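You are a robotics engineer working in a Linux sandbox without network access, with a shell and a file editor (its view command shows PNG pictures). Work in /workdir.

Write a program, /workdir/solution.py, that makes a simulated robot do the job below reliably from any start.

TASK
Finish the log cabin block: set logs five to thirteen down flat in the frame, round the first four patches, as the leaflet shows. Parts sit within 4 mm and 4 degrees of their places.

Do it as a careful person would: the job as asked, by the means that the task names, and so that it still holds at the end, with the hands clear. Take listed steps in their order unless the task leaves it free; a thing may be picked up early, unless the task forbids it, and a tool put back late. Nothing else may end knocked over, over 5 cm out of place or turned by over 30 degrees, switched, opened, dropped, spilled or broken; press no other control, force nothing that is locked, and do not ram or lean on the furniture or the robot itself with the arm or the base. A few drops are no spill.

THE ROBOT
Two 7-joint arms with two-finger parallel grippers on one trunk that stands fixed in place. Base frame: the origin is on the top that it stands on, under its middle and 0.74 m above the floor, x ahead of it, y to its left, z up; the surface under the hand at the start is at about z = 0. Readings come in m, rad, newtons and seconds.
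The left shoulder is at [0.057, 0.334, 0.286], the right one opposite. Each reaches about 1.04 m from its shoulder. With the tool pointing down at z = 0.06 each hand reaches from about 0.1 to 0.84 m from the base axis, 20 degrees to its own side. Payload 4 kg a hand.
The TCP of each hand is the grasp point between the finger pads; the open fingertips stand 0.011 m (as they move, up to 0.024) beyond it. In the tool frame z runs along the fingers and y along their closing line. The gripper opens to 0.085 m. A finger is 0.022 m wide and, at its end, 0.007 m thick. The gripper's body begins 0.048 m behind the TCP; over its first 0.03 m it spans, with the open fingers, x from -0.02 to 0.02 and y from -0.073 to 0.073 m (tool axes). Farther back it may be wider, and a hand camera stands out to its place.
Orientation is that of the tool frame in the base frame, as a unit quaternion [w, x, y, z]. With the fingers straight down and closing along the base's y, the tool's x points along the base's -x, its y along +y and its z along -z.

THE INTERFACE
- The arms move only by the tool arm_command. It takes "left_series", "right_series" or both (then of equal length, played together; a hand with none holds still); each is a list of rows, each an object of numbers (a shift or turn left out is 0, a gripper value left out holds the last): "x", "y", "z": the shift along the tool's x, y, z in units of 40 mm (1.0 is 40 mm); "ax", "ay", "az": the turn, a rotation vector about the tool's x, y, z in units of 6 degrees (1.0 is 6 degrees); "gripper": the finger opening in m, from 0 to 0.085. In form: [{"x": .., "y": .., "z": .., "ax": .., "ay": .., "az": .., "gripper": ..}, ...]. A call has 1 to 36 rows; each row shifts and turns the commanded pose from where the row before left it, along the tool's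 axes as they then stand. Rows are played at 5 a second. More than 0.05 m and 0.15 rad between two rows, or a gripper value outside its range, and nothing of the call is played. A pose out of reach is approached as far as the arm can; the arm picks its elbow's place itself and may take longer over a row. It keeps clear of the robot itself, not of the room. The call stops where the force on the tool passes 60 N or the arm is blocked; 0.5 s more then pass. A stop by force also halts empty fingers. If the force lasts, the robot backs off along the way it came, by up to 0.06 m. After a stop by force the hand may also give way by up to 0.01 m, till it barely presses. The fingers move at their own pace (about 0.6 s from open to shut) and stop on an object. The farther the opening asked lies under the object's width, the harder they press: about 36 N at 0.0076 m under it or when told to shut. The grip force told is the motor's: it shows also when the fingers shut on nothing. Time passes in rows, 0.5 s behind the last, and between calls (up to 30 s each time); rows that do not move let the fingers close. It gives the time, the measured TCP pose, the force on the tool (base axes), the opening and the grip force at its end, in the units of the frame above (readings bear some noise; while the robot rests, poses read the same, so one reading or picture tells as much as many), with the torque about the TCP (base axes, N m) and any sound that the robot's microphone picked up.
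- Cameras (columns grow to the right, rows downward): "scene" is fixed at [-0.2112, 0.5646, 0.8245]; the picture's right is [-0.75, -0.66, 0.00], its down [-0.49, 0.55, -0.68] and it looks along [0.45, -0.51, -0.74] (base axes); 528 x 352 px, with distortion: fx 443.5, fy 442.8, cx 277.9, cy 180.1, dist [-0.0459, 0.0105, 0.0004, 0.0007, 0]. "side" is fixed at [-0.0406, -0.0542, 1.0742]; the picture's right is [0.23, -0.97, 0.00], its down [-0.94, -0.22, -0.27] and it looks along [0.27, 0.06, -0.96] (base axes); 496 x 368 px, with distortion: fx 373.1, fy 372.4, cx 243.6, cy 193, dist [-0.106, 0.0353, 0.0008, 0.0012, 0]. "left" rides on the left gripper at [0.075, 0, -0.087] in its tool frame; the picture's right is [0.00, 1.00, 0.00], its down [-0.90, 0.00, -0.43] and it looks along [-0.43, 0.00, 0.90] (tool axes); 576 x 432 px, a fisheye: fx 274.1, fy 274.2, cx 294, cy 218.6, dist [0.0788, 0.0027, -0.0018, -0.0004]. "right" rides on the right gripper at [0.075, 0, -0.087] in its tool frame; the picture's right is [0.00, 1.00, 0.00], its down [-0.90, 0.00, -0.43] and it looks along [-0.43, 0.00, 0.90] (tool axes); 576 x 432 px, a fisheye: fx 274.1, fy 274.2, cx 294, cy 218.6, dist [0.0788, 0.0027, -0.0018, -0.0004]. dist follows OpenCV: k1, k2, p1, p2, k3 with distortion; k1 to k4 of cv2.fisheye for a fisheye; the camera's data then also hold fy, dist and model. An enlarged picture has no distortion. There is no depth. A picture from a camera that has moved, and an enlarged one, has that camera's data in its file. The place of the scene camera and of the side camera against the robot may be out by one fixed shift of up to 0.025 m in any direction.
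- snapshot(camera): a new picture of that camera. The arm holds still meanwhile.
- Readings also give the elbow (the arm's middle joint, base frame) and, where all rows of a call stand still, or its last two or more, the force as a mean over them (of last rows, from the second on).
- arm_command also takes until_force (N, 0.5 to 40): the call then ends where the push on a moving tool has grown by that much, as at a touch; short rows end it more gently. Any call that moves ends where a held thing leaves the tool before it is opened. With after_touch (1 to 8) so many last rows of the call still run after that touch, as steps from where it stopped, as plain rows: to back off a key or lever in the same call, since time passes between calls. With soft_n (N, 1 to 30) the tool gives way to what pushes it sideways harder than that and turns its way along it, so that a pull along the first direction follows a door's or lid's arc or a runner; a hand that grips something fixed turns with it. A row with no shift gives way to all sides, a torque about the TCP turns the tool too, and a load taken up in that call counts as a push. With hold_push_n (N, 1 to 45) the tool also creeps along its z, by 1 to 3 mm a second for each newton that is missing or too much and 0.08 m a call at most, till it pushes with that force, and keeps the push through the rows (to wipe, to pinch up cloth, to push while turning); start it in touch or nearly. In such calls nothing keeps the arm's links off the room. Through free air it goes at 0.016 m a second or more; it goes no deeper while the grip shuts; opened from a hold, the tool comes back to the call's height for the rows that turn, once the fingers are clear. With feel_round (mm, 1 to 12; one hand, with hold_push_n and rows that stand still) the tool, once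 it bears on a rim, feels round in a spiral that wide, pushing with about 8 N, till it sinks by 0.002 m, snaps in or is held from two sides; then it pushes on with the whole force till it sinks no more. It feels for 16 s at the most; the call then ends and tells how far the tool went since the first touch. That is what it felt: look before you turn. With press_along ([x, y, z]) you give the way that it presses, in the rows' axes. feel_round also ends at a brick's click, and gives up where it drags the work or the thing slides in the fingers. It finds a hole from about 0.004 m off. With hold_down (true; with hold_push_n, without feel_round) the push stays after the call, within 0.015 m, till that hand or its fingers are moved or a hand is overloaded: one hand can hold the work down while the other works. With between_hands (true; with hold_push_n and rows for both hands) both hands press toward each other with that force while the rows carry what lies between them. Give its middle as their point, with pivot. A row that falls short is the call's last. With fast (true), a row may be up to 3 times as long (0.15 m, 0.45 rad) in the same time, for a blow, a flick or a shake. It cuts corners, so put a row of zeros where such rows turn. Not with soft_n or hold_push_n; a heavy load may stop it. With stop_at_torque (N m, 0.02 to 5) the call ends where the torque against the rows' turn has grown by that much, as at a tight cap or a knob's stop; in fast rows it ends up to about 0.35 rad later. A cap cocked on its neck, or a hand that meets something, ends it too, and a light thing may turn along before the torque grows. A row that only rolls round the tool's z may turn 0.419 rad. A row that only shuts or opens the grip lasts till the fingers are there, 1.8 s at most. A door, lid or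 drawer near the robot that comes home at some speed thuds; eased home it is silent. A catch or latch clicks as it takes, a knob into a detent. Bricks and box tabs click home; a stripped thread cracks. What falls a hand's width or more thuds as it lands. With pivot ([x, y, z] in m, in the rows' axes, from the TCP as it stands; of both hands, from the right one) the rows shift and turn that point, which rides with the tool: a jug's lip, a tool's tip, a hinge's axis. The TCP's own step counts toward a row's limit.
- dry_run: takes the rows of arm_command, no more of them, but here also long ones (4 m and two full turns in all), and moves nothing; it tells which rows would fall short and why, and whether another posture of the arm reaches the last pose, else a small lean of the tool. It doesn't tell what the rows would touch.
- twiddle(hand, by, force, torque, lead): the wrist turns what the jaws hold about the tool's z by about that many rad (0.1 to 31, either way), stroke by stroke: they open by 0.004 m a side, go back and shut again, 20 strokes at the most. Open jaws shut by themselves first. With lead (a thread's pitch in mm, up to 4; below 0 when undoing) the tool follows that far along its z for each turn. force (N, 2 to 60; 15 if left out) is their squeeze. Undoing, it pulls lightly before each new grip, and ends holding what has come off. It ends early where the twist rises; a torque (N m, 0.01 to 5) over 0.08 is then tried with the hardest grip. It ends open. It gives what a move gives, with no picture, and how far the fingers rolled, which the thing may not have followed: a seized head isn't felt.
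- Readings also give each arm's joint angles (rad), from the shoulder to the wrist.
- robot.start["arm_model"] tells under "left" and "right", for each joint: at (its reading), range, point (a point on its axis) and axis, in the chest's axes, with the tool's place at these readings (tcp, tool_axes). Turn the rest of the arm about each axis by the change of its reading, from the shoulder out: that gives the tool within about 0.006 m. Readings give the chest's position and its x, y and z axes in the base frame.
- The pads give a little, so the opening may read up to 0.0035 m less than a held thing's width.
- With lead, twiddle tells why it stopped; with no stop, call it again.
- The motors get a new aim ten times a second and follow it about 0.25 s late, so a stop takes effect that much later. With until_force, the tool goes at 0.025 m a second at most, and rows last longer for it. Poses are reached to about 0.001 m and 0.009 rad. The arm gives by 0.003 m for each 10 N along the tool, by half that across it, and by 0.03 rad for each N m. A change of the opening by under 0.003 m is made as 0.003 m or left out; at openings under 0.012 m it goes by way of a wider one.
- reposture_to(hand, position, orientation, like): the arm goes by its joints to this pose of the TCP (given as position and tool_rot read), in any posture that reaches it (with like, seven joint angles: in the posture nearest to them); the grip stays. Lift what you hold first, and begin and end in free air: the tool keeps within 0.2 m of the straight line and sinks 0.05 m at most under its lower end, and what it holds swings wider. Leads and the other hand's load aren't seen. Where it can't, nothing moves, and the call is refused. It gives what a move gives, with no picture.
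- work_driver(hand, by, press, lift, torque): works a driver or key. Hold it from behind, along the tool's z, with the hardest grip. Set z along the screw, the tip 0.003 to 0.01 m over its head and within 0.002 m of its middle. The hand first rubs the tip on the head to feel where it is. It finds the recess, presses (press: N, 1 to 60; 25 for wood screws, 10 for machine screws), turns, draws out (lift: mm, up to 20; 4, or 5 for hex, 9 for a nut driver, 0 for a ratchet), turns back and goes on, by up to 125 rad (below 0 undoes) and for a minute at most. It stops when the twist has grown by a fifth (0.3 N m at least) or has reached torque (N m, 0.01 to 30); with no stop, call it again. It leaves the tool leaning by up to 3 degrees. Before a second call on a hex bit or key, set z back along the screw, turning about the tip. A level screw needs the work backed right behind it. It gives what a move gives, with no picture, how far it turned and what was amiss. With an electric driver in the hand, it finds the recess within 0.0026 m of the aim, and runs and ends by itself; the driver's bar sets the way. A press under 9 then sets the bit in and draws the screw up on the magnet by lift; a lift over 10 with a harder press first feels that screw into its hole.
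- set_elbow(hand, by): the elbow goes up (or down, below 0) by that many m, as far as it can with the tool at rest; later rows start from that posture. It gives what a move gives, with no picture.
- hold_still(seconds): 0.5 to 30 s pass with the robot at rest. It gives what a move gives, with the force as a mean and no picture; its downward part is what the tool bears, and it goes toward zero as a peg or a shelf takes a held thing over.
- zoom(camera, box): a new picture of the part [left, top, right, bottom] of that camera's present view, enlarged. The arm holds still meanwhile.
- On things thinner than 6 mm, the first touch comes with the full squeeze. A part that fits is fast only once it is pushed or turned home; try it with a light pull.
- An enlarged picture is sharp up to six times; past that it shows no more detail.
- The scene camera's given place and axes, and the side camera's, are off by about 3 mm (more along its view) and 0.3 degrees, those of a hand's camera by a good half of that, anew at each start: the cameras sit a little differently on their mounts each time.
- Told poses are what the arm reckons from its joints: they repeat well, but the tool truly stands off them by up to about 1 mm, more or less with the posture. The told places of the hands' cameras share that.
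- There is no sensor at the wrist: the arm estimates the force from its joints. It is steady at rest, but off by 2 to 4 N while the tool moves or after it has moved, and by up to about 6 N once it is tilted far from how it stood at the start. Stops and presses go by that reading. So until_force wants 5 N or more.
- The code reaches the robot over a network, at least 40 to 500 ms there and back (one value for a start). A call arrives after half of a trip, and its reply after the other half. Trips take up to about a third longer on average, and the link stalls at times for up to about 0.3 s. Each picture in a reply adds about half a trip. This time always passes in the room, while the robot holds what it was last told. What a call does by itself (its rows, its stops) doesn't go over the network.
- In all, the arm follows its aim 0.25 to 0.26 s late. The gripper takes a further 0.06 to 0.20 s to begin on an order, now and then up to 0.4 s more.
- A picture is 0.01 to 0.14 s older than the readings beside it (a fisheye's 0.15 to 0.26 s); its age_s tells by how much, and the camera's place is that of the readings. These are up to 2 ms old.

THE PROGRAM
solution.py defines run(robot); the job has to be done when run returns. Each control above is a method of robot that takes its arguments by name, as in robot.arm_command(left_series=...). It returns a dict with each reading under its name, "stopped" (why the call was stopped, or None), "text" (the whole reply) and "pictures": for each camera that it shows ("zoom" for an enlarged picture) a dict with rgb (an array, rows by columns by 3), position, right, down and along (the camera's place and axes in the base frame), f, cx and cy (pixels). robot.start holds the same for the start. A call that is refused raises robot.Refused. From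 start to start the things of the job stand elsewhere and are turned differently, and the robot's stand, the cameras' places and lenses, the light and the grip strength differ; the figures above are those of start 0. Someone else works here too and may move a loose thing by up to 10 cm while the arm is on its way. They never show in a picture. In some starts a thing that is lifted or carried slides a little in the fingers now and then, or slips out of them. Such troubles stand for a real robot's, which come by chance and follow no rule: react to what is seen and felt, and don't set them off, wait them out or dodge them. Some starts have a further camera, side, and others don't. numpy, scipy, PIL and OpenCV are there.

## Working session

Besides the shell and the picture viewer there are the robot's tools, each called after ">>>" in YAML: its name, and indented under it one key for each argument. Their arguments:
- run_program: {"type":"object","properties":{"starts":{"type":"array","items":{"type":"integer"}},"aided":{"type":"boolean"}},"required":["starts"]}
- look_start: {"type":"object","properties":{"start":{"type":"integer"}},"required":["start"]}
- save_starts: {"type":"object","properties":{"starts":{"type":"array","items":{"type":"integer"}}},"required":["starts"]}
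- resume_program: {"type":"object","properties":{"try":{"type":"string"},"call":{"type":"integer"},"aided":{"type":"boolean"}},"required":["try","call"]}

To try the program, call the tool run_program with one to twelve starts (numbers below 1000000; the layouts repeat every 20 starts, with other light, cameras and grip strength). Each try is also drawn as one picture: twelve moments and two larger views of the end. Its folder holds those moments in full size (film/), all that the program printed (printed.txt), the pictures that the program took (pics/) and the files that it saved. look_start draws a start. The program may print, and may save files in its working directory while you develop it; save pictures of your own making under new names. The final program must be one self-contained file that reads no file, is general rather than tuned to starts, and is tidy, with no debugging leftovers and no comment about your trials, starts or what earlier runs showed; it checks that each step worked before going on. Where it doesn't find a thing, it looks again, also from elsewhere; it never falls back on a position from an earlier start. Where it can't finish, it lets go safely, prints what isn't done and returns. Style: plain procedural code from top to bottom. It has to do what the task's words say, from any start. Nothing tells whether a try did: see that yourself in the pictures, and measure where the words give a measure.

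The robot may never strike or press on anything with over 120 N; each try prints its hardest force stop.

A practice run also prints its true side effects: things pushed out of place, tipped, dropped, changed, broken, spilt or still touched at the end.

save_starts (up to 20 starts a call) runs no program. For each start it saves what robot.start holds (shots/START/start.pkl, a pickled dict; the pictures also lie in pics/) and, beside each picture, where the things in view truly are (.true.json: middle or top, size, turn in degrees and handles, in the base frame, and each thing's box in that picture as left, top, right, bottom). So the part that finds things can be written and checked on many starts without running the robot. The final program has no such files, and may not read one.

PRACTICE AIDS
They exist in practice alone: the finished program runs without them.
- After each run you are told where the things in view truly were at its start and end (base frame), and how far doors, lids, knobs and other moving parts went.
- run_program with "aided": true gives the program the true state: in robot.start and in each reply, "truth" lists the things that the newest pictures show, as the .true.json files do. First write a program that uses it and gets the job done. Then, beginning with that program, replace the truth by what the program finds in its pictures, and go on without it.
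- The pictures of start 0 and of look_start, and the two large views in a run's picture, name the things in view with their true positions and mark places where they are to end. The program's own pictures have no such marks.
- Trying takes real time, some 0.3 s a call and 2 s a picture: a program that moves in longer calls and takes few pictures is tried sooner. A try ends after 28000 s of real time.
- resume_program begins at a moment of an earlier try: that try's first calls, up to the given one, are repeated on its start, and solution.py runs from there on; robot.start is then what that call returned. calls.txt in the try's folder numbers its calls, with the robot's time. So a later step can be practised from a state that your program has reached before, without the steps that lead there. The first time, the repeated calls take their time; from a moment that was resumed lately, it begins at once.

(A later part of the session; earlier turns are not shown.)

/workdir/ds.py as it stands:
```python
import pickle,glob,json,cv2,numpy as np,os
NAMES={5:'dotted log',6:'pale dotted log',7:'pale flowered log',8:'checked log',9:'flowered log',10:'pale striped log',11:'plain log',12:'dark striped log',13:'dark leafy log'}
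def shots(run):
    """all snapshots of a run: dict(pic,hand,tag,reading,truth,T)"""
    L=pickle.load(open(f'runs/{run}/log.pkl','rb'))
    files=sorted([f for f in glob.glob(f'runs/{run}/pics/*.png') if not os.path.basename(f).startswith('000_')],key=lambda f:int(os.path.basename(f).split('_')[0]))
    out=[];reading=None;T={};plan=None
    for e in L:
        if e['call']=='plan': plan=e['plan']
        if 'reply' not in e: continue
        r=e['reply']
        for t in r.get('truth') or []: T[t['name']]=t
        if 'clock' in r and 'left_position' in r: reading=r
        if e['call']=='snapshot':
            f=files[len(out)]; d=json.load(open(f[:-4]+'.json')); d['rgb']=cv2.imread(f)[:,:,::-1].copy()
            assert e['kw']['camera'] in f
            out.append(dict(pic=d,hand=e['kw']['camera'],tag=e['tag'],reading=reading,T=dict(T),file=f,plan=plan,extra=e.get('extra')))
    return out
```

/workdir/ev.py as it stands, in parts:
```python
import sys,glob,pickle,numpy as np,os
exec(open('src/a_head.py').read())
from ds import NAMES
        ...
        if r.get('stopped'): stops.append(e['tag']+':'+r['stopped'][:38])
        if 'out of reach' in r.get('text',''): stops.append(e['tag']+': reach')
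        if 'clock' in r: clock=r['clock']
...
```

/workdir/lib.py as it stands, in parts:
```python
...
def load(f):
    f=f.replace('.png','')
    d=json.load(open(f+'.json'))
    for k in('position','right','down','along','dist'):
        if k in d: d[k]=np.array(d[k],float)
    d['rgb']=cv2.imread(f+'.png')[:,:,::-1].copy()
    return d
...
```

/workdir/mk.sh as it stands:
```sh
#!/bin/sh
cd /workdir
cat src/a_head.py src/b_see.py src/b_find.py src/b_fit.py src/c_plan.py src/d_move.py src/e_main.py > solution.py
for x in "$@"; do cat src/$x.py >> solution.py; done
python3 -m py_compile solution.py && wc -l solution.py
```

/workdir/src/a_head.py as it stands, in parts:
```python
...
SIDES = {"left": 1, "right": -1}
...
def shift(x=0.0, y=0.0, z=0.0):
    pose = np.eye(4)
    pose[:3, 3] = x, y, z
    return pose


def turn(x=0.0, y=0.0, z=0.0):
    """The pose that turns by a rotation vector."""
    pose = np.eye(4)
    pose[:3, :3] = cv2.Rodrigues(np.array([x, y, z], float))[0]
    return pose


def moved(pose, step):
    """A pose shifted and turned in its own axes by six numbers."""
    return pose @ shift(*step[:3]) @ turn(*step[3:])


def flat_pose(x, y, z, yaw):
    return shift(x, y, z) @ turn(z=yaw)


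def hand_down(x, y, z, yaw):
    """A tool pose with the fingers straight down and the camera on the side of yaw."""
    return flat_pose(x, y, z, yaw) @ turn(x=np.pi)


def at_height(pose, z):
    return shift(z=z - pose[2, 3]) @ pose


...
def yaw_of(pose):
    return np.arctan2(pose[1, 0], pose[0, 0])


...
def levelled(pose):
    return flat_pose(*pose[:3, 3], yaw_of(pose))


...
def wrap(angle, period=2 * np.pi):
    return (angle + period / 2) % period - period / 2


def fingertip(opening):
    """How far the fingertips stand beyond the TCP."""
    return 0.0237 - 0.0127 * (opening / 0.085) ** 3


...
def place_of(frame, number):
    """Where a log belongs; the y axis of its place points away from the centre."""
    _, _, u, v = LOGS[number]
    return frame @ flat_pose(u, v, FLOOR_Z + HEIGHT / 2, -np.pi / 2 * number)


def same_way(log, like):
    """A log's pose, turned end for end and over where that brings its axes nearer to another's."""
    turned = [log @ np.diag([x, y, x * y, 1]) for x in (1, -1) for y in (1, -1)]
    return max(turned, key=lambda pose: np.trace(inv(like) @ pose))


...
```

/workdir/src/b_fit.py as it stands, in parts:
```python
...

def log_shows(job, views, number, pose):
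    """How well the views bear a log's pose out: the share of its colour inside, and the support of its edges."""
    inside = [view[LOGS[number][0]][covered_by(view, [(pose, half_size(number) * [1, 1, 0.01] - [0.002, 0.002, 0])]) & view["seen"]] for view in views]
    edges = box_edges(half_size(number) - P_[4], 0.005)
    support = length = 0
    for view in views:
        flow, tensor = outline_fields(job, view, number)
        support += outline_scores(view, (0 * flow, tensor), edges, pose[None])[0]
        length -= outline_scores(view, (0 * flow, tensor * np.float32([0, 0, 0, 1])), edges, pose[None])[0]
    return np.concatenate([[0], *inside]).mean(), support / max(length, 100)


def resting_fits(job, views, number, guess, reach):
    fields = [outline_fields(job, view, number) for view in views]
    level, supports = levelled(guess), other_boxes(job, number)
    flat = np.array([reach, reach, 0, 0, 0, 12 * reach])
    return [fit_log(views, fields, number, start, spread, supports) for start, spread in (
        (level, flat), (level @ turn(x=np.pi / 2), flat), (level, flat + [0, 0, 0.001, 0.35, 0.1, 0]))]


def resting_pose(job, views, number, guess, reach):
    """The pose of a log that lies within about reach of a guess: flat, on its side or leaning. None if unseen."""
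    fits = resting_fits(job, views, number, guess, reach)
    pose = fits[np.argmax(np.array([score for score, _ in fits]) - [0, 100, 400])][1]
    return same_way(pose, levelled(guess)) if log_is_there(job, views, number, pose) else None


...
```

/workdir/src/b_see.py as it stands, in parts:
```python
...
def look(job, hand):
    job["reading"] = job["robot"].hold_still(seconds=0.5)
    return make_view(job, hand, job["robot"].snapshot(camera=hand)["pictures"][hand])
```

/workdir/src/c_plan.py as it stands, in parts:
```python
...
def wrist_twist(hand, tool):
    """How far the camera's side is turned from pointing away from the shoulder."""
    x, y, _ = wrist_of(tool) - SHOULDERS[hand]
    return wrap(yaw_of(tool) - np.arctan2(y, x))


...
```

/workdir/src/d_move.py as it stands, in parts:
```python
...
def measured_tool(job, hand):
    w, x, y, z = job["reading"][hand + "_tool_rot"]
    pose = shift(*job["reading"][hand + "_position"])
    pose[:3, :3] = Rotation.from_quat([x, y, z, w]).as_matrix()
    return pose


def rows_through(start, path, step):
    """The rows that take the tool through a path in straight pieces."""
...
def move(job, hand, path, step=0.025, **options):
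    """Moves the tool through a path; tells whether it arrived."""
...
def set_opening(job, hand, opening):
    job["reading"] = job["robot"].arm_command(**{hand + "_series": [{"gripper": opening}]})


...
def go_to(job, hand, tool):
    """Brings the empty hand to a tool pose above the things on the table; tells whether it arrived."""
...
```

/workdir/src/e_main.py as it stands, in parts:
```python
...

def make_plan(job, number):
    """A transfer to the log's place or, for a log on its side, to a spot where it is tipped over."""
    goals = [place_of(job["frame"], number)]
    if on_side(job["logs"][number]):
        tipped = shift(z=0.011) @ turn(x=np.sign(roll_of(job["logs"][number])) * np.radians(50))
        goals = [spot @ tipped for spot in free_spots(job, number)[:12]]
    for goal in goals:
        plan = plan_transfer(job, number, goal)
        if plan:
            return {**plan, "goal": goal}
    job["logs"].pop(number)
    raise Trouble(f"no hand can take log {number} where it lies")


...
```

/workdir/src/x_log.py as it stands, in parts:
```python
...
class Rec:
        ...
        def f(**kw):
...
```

View /workdir/runs/011_start40/film.png

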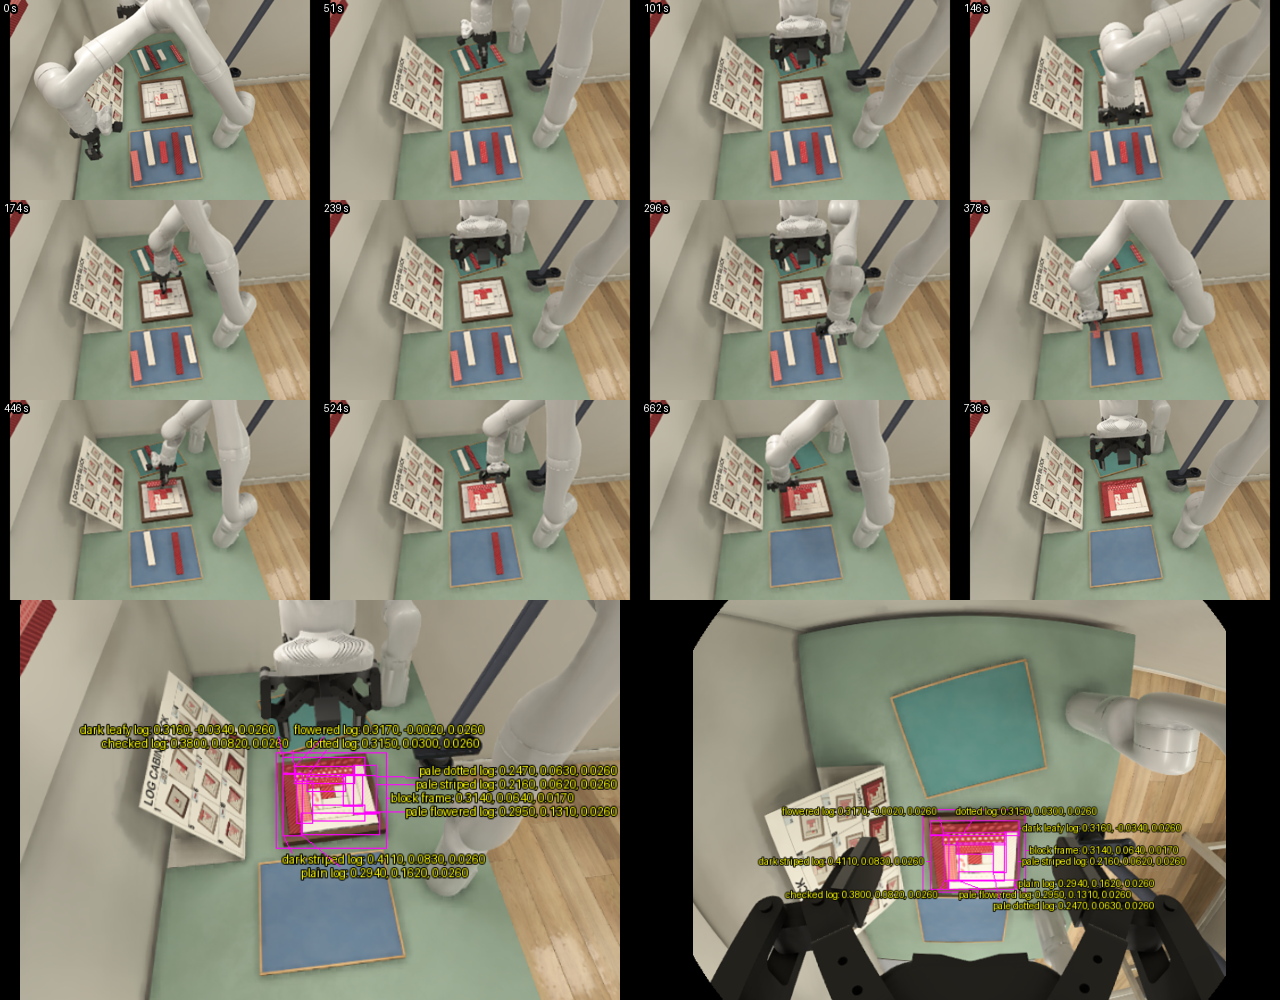

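```bash
cd /workdir && cat > ev2.py <<'E'
import sys,glob,pickle,numpy as np,os
exec(open('src/a_head.py').read())
from ds import NAMES
np.set_printoptions(precision=1,suppress=True,linewidth=170)
def tp(t): return flat_pose(*t['centre'],np.radians(t['yaw']))
run=sys.argv[1]; only=[int(a) for a in sys.argv[2:]]
L=pickle.load(open(f'runs/{run}/log.pkl','rb')); T={}; tag=''; i=0; pic=0
for e in L:
    r=e.get('reply')
    if e['call']!='spy': i+=1; tag=e['tag']; pic+=e['call']=='snapshot'
    show=not only or any(tag.startswith(f'{n} ') for n in only)
    if r:
        for t in r.get('truth') or []: T[t['name']]=t
        if show and (r.get('stopped') or 'out of reach' in r.get('text','')): print(i,tag,e['call'],str(r.get('stopped'))[:60],r['text'][:90].replace('\n',' ') if not r.get('stopped') else '')
    if e['call']!='spy' or not show: continue
    a,x=e['args'],e['result']
    if e['tag']=='resting_fits': fits=x
    if e['tag']=='log_shows': q=x
    if e['tag']=='resting_pose':
        t=T[NAMES[a[0]]]; P=tp(t)
        def d(x):
            D=inv(P)@levelled(x); return f"{D[:3,3]*1e3} y{np.degrees(wrap(yaw_of(D),np.pi)):.1f} t{np.degrees(np.arccos(min(1,abs(x[2,2])))):.0f}"
        print(f"{i} p{pic-1}",tag[:18],d(x) if x is not None else 'NONE',f"T{t['tilt']}",'sc',round(fits[0][0]),[round(f[0]-fits[0][0]) for f in fits[1:]],f'q{q[0]:.2f},{q[1]:.2f}')
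    if e['tag']=='make_plan' and only:
        g=x['grip']; print('   plan',x['hand'],'off',(g[:3,3]*1e3).round(),'open',round(x['opening'],3),'fingers',round(x['fingers']*1e3,1))
E
python3 ev2.py 011_start43
```

```text
55 p12 5 approach [-0.3 -0.5  0. ] y-0.5 t0 T0 sc 5946 [-2898, 224] q1.00,0.92
68 5 carry<line_up set_elbow None clock: 154.1 left_position: [0.2898, 0.0693, 0.0805] left_tool_rot: [0.002, 1.0, -0.003, -
82 p17 5 inspect [-1.2 -0.9  0. ] y-0.0 t0 T0 sc 10325 [-3935, 312] q1.00,0.69
94 p20 6 approach [-0.5 -0.4  0. ] y-0.2 t0 T0 sc 6183 [-3189, 44] q1.00,1.35
120 p25 6 inspect [-0.2 -0.4  0. ] y0.3 t0 T0 sc 924 [-873, -4] q1.00,0.60
132 p28 7 approach [-0.3 -0.6 -0. ] y0.3 t0 T0 sc 7907 [-3889, 146] q1.00,1.32
158 p33 7 inspect [-0.  -0.5  0. ] y0.2 t0 T0 sc 1102 [-1412, 111] q0.99,0.60
170 p36 8 approach [-0.8 -0.1  0. ] y0.0 t0 T0 sc 7701 [-3766, 278] q1.00,1.00
196 p41 8 inspect [-1.  -0.1 -0. ] y0.5 t0 T0 sc 12749 [-4559, 110] q1.00,0.58
208 p44 9 approach [0.2 0.3 0. ] y0.3 t0 T0 sc 6826 [-3350, 3] q0.90,0.74
221 9 carry<line_up set_elbow None clock: 399.1 left_position: [0.2895, 0.0372, 0.0825] left_tool_rot: [-0.002, 1.0, -0.001, 
235 p49 9 inspect [-0.   0.7  0. ] y0.0 t0 T0 sc 11193 [-3049, -5] q0.89,0.36
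247 p52 10 approach [-0.3  0.1  0. ] y0.1 t0 T0 sc 9954 [-4979, 190] q1.00,1.45
273 p57 10 inspect [ 0.4 -0.3  0. ] y0.1 t0 T0 sc 2113 [-2177, 54] q1.00,1.08
285 p60 11 approach [-0.6  0.9  0. ] y-0.3 t0 T0 sc 11364 [-5679, 130] q1.00,1.26
298 11 carry<line_up set_elbow None clock: 521.4 left_position: [0.3401, 0.2998, 0.5] left_tool_rot: [0.0, 0.707, 0.707, 0.001
312 p65 11 inspect [0.4 0.4 0. ] y-0.3 t0 T0 sc 2783 [-3019, 9] q1.00,1.17
324 p68 12 approach [-0.5 -0.1  0. ] y0.1 t0 T0 sc 12184 [-5786, 251] q1.00,1.06
350 p73 12 inspect [-2.   0.1  0. ] y-0.1 t0 T0 sc 20118 [-6126, 341] q1.00,0.72
362 p76 13 approach [0.2 0.6 0. ] y0.2 t0 T0 sc 11666 [-5778, 17] q1.00,1.13
375 13 carry<line_up set_elbow None clock: 638.2 left_position: [0.3398, 0.3001, 0.5] left_tool_rot: [0.001, 0.707, 0.708, 0.0
389 p81 13 inspect [ 0.8 -0.1  0. ] y-0.4 t0 T0 sc 19611 [-6231, 292] q1.00,0.61
```

```bash
cd /workdir && cat > mkjob.py <<'E'
import sys,pickle,base64
run,call=sys.argv[1],int(sys.argv[2]); i=0; job=None
for e in pickle.load(open(f'runs/{run}/log.pkl','rb')):
    if e['call']=='spy': continue
    i+=1
    if i>call: break
    job=e.get('extra') or job
job['reading']=None
open('src/x_job.py','w').write(f"\n\nimport base64\nJOB0=pickle.loads(base64.b64decode({base64.b64encode(pickle.dumps(job))!r}))\n")
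E
sed -n '80,84p' runs/011_start43/calls.txt; python3 mkjob.py 011_start43 82
cat > src/x_exp.py <<'E'
def tp(t): return flat_pose(*t['centre'],np.radians(t['yaw']))
def _run(R):
    job=dict(JOB0,robot=R,reading=R.hold_still(seconds=0.5)); job['aim']={h:measured_tool(job,h) for h in SIDES}; h='left'
    def where(msg):
        look(job,h); t=R.T[NAMES[5]]; P=place_of(job['frame'],5); D=inv(P)@same_way(tp(t),P)
        print(msg,(D[:3,3]*1e3).round(1),round(np.degrees(yaw_of(D))),t['tilt'],R.T['block frame']['centre']); return P@D
    def drag(log,step,opening,q,force):
        g=turn(z=q)@hand_down(0,0,0.008+fingertip(opening),0)
        if abs(wrist_twist(h,log@g))>np.pi/2: g=turn(z=np.pi)@g
        go_to(job,h,shift(z=0.09)@log@g); set_opening(job,h,opening)
        move(job,h,[shift(z=0.006)@log@g]); f0=np.array(job['reading'][h+'_force'])
        move(job,h,[shift(z=-0.005)@log@g],step=0.002,until_force=5)
        z=measured_tool(job,h)[2,3]-(log@g)[2,3]; f1=np.array(job['reading'][h+'_force'])
        rows=rows_through(job['aim'][h],[at_height(moved(log,step)@g,job['aim'][h][2,3])],0.002)
        r=job['reading']=R.arm_command(left_series=[{}]*2+rows,hold_push_n=force); job['aim'][h]=measured_tool(job,h)
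        print(' touch',round(z*1e3,1),f0.round(),f1.round(),np.round(r[h+'_force']),r['stopped'],((inv(log)@job['aim'][h]@inv(g))[:3,3]*1e3).round(1))
        move(job,h,[shift(z=0.09)@job['aim'][h]]); set_opening(job,h,0.085)
    log=where('start')
    drag(log,[0,.012,0,0,0,0],0.0,0,7); log=where('closed out 12')
    drag(log,[.01,0,0,0,0,0],0.0,0,7); log=where('closed along 10')
    drag(log,[-.01,0,0,0,0,.12],0.06,np.pi/2,7); log=where('open along -10 turn 7')
    P=place_of(job['frame'],5); D=inv(log)@P
    drag(log,[*D[:2,3],0,0,0,yaw_of(D)],0.06,np.pi/2,7); log=where('open home')
    drag(log,[0,.01,0,0,0,.1],0.018,0,7); log=where('18 out 10 turn 6')
E
./mk.sh x_log x_job x_exp
```

```text
80 167.4 s arm_command
81 168.5 s hold_still
82 168.6 s snapshot
83 172.5 s arm_command
84 175.3 s reposture_to
1256 solution.py
```

>>> resume_program:
  try: "011_start43"
  call: 82
  aided: true

```text
start 43: the program ran to its end; ended at 243 s after 52 calls; force stops 0; side effects: none; picture: runs/012_start43/film.png
truly, at the start (base frame, m): block frame middle [0.289, 0.105, 0.017], turned -90.0 degrees; pale flowered log middle [0.095, 0.133, 0.008], turned 109.0 degrees; dark striped log middle [0.237, 0.424, 0.016], turned -91.0 degrees; dotted log middle [0.299, 0.416, 0.016], turned -89.0 degrees; pale striped log middle [0.361, 0.424, 0.016], turned -92.0 degrees; checked log middle [0.423, 0.416, 0.016], turned -89.0 degrees; flowered log middle [0.199, -0.209, 0.016], turned -91.0 degrees; pale dotted log middle [0.262, -0.204, 0.016], turned -93.0 degrees; dark leafy log middle [0.323, -0.214, 0.016], turned -92.0 degrees; plain log middle [0.385, -0.209, 0.016], turned -94.0 degrees; blue log tray middle [0.299, 0.42, 0.006], turned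 -90.0 degrees; log cabin leaflet middle [0.588, 0.106, 0.133], turned -90.0 degrees; teal log tray middle [0.292, -0.209, 0.006], turned -92.0 degrees
truly, at the end (base frame, m): block frame middle [0.289, 0.105, 0.017], turned -90.0 degrees; pale flowered log middle [0.095, 0.133, 0.008], turned 109.0 degrees; dark striped log middle [0.237, 0.424, 0.016], turned -91.0 degrees; dotted log middle [0.289, 0.06, 0.026], turned -176.0 degrees; pale striped log middle [0.361, 0.424, 0.016], turned -92.0 degrees; checked log middle [0.423, 0.416, 0.016], turned -89.0 degrees; flowered log middle [0.199, -0.209, 0.016], turned -91.0 degrees; pale dotted log middle [0.262, -0.204, 0.016], turned -93.0 degrees; dark leafy log middle [0.323, -0.214, 0.016], turned -92.0 degrees; plain log middle [0.385, -0.209, 0.016], turned -94.0 degrees; log cabin leaflet middle [0.588, 0.106, 0.133], turned -90.0 degrees; teal log tray middle [0.292, -0.209, 0.006], turned -92.0 degrees; blue log tray middle [0.299, 0.42, 0.006], turned -90.0 degrees
start [-0.5  0.6  0. ] 0 0 [0.289, 0.105, 0.017]
 touch -0.1 [-1. -0.  0.] [-1. -0.  1.] [-1.  1.  7.] None [-1.1 12.1  0. ]
closed out 12 [-1.5 11.6  0. ] -2 0 [0.289, 0.105, 0.017]
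 touch 0.1 [-2. -1.  0.] [ 0. -0. -0.] [4. 1. 9.] None [7.3 0.6 0. ]
closed along 10 [ 6.5 12.7  0. ] -3 0 [0.289, 0.105, 0.017]
 touch -0.3 [-0.  0. -1.] [-1. -0.  1.] [-3. -0.  7.] None [-8.6  0.9 -0.7]
open along -10 turn 7 [-1.5 13.6  0. ] 3 0 [0.289, 0.105, 0.017]
 touch -0.2 [-2.  0.  0.] [-1.  0.  1.] [-1. -1.  7.] None [  0.1 -12.7  -0.6]
open home [0.5 0.7 0. ] 0 0 [0.289, 0.105, 0.017]
 touch 0.5 [-1.  0.  0.] [-1.  0.  1.] [0. 2. 8.] None [-1.  10.1  0.3]
18 out 10 turn 6 [-0.5  9.6  0. ] 4 0 [0.289, 0.105, 0.017]
real 116
```

```bash
cd /workdir && ls && wc -l src/*.py && cat mk.sh && cat src/a_head.py src/b_see.py
```

```text
__pycache__
ds.py
ev.py
ev2.py
ex_base.py
geo.npy
geo.py
kin.py
lg.py
lg2.py
lg3.py
lib.py
mk.sh
mkjob.py
mont.py
o1
o2
off.py
pics
runs
shots
solution.py
src
start0
t.py
t1.py
t10.py
t11.py
t12.py
t13.py
t2.py
t3.py
t4.py
t5.py
t6.py
t7.py
t8.py
t9.py
tab.py
tab.txt
v
  174 src/a_head.py
  101 src/b_find.py
  186 src/b_fit.py
   99 src/b_see.py
  212 src/c_plan.py
  102 src/d_move.py
  319 src/e_main.py
  117 src/x_aided1.py
   24 src/x_exp.py
    4 src/x_job.py
   35 src/x_log.py
 1373 total
#!/bin/sh
cd /workdir
cat src/a_head.py src/b_see.py src/b_find.py src/b_fit.py src/c_plan.py src/d_move.py src/e_main.py > solution.py
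for x in "$@"; do cat src/$x.py >> solution.py; done
python3 -m py_compile solution.py && wc -l solution.py
"""Finish the log cabin block: lay logs five to thirteen in the frame, in order.

Poses are 4 x 4 matrices in the base frame; lengths are in m and angles in rad.
A log's axes: x along it, z up, origin at its middle. The frame's axes: x toward
places 5, 9 and 13, y toward places 8 and 12, origin on the table under its middle.
"""
import itertools

import cv2
import numpy as np
from numpy.linalg import inv, norm
from scipy.optimize import least_squares
from scipy.spatial.transform import Rotation

# The block. Each log has its colour, its length and the middle of its place.
LOGS = {
    5: ("red", 0.1009, 0.0349, 0.0),
    6: ("pale", 0.1009, 0.0, -0.0667),
    7: ("pale", 0.1326, -0.0667, -0.0159),
    8: ("red", 0.1326, -0.0159, 0.0667),
    9: ("red", 0.1644, 0.0667, 0.0),
    10: ("pale", 0.1644, 0.0, -0.0984),
    11: ("pale", 0.1961, -0.0984, -0.0159),
    12: ("red", 0.1961, -0.0159, 0.0984),
    13: ("red", 0.2279, 0.0984, 0.0),
}
WIDTH, HEIGHT, ROUNDING = 0.031, 0.016, 0.0015
FLOOR_Z, RIM_Z, TOP_Z = 0.018, 0.026, 0.034
OUTER_LINE, RIM_INNER, RIM_OUTER = 0.0823, 0.1153, 0.1313
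TRAY_HALF, TRAY_WALL, TRAY_Z, TRAY_RIM_Z = (0.13, 0.155), 0.006, 0.008, 0.011
LEAFLET_WIDTH, LEAFLET_DEPTH, LEAFLET_HEIGHT = 0.42, 0.193, 0.265

# The robot. The hand is modelled by spheres (x, y, z, radius) in the tool frame.
SIDES = {"left": 1, "right": -1}
SHOULDERS = {hand: np.array([0.06, 0.33 * side, 0.2858]) for hand, side in SIDES.items()}
UPPER_ARM, FOREARM, WRIST = 0.4207, 0.3144, 0.3095
JOINT_LOW = np.array([-2.9, -2.1, -2.9, 0.35, -2.8, -1.95, -np.pi])
JOINT_HIGH = np.array([2.9, 2.1, 2.9, 2.49, 2.8, 1.95, np.pi])
FINGER_WIDTH, FINGER_THICKNESS = 0.022, 0.007
HAND_SPHERES = np.array([
    [0, 0.022, 0.012, 0.012], [0, -0.022, 0.012, 0.012],
    [0, 0.035, -0.02, 0.018], [0, -0.035, -0.02, 0.018],
    [0, 0.05, -0.06, 0.022], [0, -0.05, -0.06, 0.022],
    [0.08, 0, -0.09, 0.035], [0.055, 0, -0.16, 0.04],
    [0, 0, -0.1, 0.045], [0, 0, -0.17, 0.046], [0, 0, -0.24, 0.048], [0, 0, -WRIST, 0.055]])
CAMERA_MOUNT = np.array([[0, -0.9014, -0.4329, 0.075], [1, 0, 0, 0], [0, -0.4329, 0.9014, -0.087], [0, 0, 0, 1]])
WIDE_OPEN, CARRY_Z = 0.085, 0.062

P_ = [0.7, 0.05, 0.3, 3, 0.0003, 0.012]
# Maps of the table as seen from above.
CELL = 0.003
MAP = np.stack(np.meshgrid(np.arange(-0.1, 0.85, CELL), np.arange(-0.8, 0.7, CELL), indexing="ij"), axis=-1)
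CORNERS = np.array(list(itertools.product((-1, 1), repeat=3)))


class Trouble(Exception):
    """A step did not work; the message says what was seen or felt."""


# ---------------------------------------------------------------- geometry

def shift(x=0.0, y=0.0, z=0.0):
    pose = np.eye(4)
    pose[:3, 3] = x, y, z
    return pose


def turn(x=0.0, y=0.0, z=0.0):
    """The pose that turns by a rotation vector."""
    pose = np.eye(4)
    pose[:3, :3] = cv2.Rodrigues(np.array([x, y, z], float))[0]
    return pose


def moved(pose, step):
    """A pose shifted and turned in its own axes by six numbers."""
    return pose @ shift(*step[:3]) @ turn(*step[3:])


def flat_pose(x, y, z, yaw):
    return shift(x, y, z) @ turn(z=yaw)


def hand_down(x, y, z, yaw):
    """A tool pose with the fingers straight down and the camera on the side of yaw."""
    return flat_pose(x, y, z, yaw) @ turn(x=np.pi)


def at_height(pose, z):
    return shift(z=z - pose[2, 3]) @ pose


def transform(pose, points):
    return np.asarray(points) @ pose[:3, :3].T + pose[:3, 3]


def yaw_of(pose):
    return np.arctan2(pose[1, 0], pose[0, 0])


def roll_of(pose):
    return np.arctan2(pose[2, 1], pose[2, 2])


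def levelled(pose):
    return flat_pose(*pose[:3, 3], yaw_of(pose))


def rotation_vector(pose):
    return Rotation.from_matrix(pose[:3, :3]).as_rotvec()


def wrap(angle, period=2 * np.pi):
    return (angle + period / 2) % period - period / 2


def fingertip(opening):
    """How far the fingertips stand beyond the TCP."""
    return 0.0237 - 0.0127 * (opening / 0.085) ** 3


def half_size(number):
    return np.array([LOGS[number][1], WIDTH, HEIGHT]) / 2


def place_of(frame, number):
    """Where a log belongs; the y axis of its place points away from the centre."""
    _, _, u, v = LOGS[number]
    return frame @ flat_pose(u, v, FLOOR_Z + HEIGHT / 2, -np.pi / 2 * number)


def same_way(log, like):
    """A log's pose, turned end for end and over where that brings its axes nearer to another's."""
    turned = [log @ np.diag([x, y, x * y, 1]) for x in (1, -1) for y in (1, -1)]
    return max(turned, key=lambda pose: np.trace(inv(like) @ pose))


def mismatch(a, b, half):
    """How far a box's corners move at most from one pose to another."""
    return norm(transform(a, CORNERS * half) - transform(b, CORNERS * half), axis=1).max()


def box_distance(points, pose, half):
    """The distance of points from a box, negative inside it."""
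    beyond = np.abs(transform(inv(pose), points)) - half
    return norm(np.maximum(beyond, 0), axis=-1) + np.minimum(beyond.max(axis=-1), 0)


def walled_boxes(pose, half_x, half_y, wall, floor_z, rim_z):
    """The floor and the four walls of a frame or tray."""
    boxes = [(pose @ shift(z=floor_z / 2), np.array([half_x, half_y, floor_z / 2]))]
    for side in (-1, 1):
        boxes += [(pose @ shift(side * (half_x - wall / 2), 0, rim_z / 2), np.array([wall / 2, half_y, rim_z / 2])),
                  (pose @ shift(0, side * (half_y - wall / 2), rim_z / 2), np.array([half_x, wall / 2, rim_z / 2]))]
    return boxes


def known_logs(job, but):
    logs = {**job["logs"], **{number: place_of(job["frame"], number) for number in job["laid"]}}
    return {number: pose for number, pose in logs.items() if number != but}


def cloth_boxes(job, but):
    """The first four patches, as one, and all known logs but one."""
    patches = job["frame"] @ shift(-0.0159, 0, FLOOR_Z + HEIGHT / 2), np.array([0.0346, 0.0505, HEIGHT / 2])
    return [patches] + [(pose, half_size(number)) for number, pose in known_logs(job, but).items()]


def other_boxes(job, number):
    """All that a log may lie on or against, apart from the table."""
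    boxes = walled_boxes(job["frame"], RIM_OUTER, RIM_OUTER, RIM_OUTER - RIM_INNER, FLOOR_Z, RIM_Z)
    for tray in job["trays"]:
        boxes += walled_boxes(tray, *TRAY_HALF, TRAY_WALL, TRAY_Z, TRAY_RIM_Z)
    return boxes + cloth_boxes(job, number)


# ---------------------------------------------------------------- pictures

def ramp(values, low, high):
    return np.clip((values - low) / (high - low), 0, 1)


def blur(image, sigma):
    return cv2.GaussianBlur(image, (0, 0), sigma)


def grow(mask, pixels):
    return cv2.dilate(mask.astype(np.uint8), np.ones((2 * pixels + 1, 2 * pixels + 1), np.uint8)) > 0


def sample(image, pixels):
    """An image's values at a table of pixels, 0 outside it."""
    return cv2.remap(image, pixels.astype(np.float32), None, cv2.INTER_LINEAR)


def project(view, points, camera=None):
    """The pixels at which a fisheye view shows points."""
    x, y, z = np.moveaxis(transform(inv(view["camera"] if camera is None else camera), points), -1, 0)
    radius = np.sqrt(x * x + y * y) + 1e-9
    angle = np.minimum(np.arctan2(radius, z), 1.6)
    scale = angle * np.polyval([*view["dist"][::-1], 1], angle * angle) / radius
    return np.stack([view["f"] * x * scale + view["cx"], view["fy"] * y * scale + view["cy"]], axis=-1)


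def box_edges(half, spacing):
    """Short pieces of a box's edges: their middles, their extents and the normals of their two faces."""
    pieces = []
    for axis, sign_a, sign_b in itertools.product(range(3), (-1, 1), (-1, 1)):
        face_a, face_b = sign_a * np.eye(3)[axis - 2], sign_b * np.eye(3)[axis - 1]
        count = int(2 * half[axis] / spacing) + 1
        extent = np.cross(face_a, face_b) * 2 * half[axis] / count
        pieces += [((face_a + face_b) * half + (index - (count - 1) / 2) * extent, extent, face_a, face_b)
                   for index in range(count)]
    return np.array(pieces).transpose(1, 0, 2)


def covered_by(view, boxes):
    """The part of a view that boxes cover."""
    mask = np.zeros(view["tones"].shape[:2], np.uint8)
    for pose, half in boxes:
        outline = project(view, transform(pose, box_edges(half, 0.008)[0]))
        cv2.fillConvexPoly(mask, cv2.convexHull(outline.round().astype(np.int32)), 1)
    return mask > 0


def unhidden(job, view):
    """The part of a view that is inside the lens's circle and not behind the gripper or an arm."""
    tool, opening = job["aim"][view["hand"]], job["reading"][view["hand"] + "_width"]
    gripper = [(tool @ shift(z=-0.085), np.array([0.02, 0.073, 0.022]))]
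    for side in (-1, 1):
        tip = tool @ shift(0, side * opening / 2, fingertip(opening))
        gripper += [(tip @ shift(0, side * 0.0045, -0.019), np.array([0.012, 0.0055, 0.02])),
                    (tip @ shift(0, side * 0.014, -0.075), np.array([0.018, 0.016, 0.024])),
                    (tip @ shift(0, side * 0.03, -0.078) @ turn(x=side * 0.75), np.array([0.016, 0.014, 0.04]))]
    hidden = covered_by(view, gripper).astype(np.uint8)
    for hand, shoulder in SHOULDERS.items():
        joints = [shoulder * [1, 1, 0], shoulder, job["reading"][hand + "_elbow"], wrist_of(job["aim"][hand])]
        if hand != view["hand"]:
            joints.append(job["aim"][hand][:3, 3])
        points = np.vstack([np.linspace(start, end, 12) for start, end in zip(joints, joints[1:])])
        for point, pixel in zip(transform(inv(view["camera"]), points), project(view, points)):
            if point[2] > 0.08:
                cv2.circle(hidden, tuple(pixel.astype(int).tolist()), int(0.052 * view["f"] / norm(point)), 1, -1)
    rows, columns = np.indices(hidden.shape)
    return (hidden == 0) & (np.hypot(columns - view["cx"], rows - view["cy"]) < 1.13 * view["f"])


def make_view(job, hand, picture):
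    """A picture's camera and soft masks of its colours, judged against the green table."""
    told = shift(*picture["position"])
    axes = np.transpose([picture[key] for key in ("right", "down", "along")])
    told[:3, :3] = Rotation.from_matrix(axes).as_matrix()
    red, green, blue = np.log(blur(picture["rgb"].astype(np.float32), 0.8) + 4).transpose(2, 0, 1)
    tones = np.dstack([red + blue - 2 * green, red - blue, green])
    if hand not in job["table"]:
        job["table"][hand] = np.median(tones[(tones[..., 0] < -0.14) & (green > 4.2)], axis=0)
    view = {key: picture[key] for key in ("f", "fy", "cx", "cy", "dist")}
    view.update(hand=hand, told=told, camera=told @ job["mount"][hand], tones=tones - job["table"][hand])
    purple, warm, light = view["tones"].transpose(2, 0, 1)
    view["seen"] = unhidden(job, view)
    view["red"] = ramp(purple, 0.38, 0.58)
    view["pale"] = (ramp(purple, 0.06, 0.14) * (1 - view["red"])
                    * ramp(warm, -0.22, -0.1) * ramp(warm, 0.27, 0.19) * ramp(light, -0.8, -0.5))
    view["brown"] = ramp(purple, 0.12, 0.24) * (1 - view["red"]) * ramp(warm, 0.14, 0.26)
    view["orange"] = ramp(purple, 0.22, 0.16) * ramp(warm, 0.15, 0.3)
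    view["table"] = ramp(purple, 0.14, 0.06) * ramp(abs(warm), 0.2, 0.1)
    view["tray"] = ramp(warm, -0.15, -0.25)
    return view


def look(job, hand):
    job["reading"] = job["robot"].hold_still(seconds=0.5)
    return make_view(job, hand, job["robot"].snapshot(camera=hand)["pictures"][hand])
```

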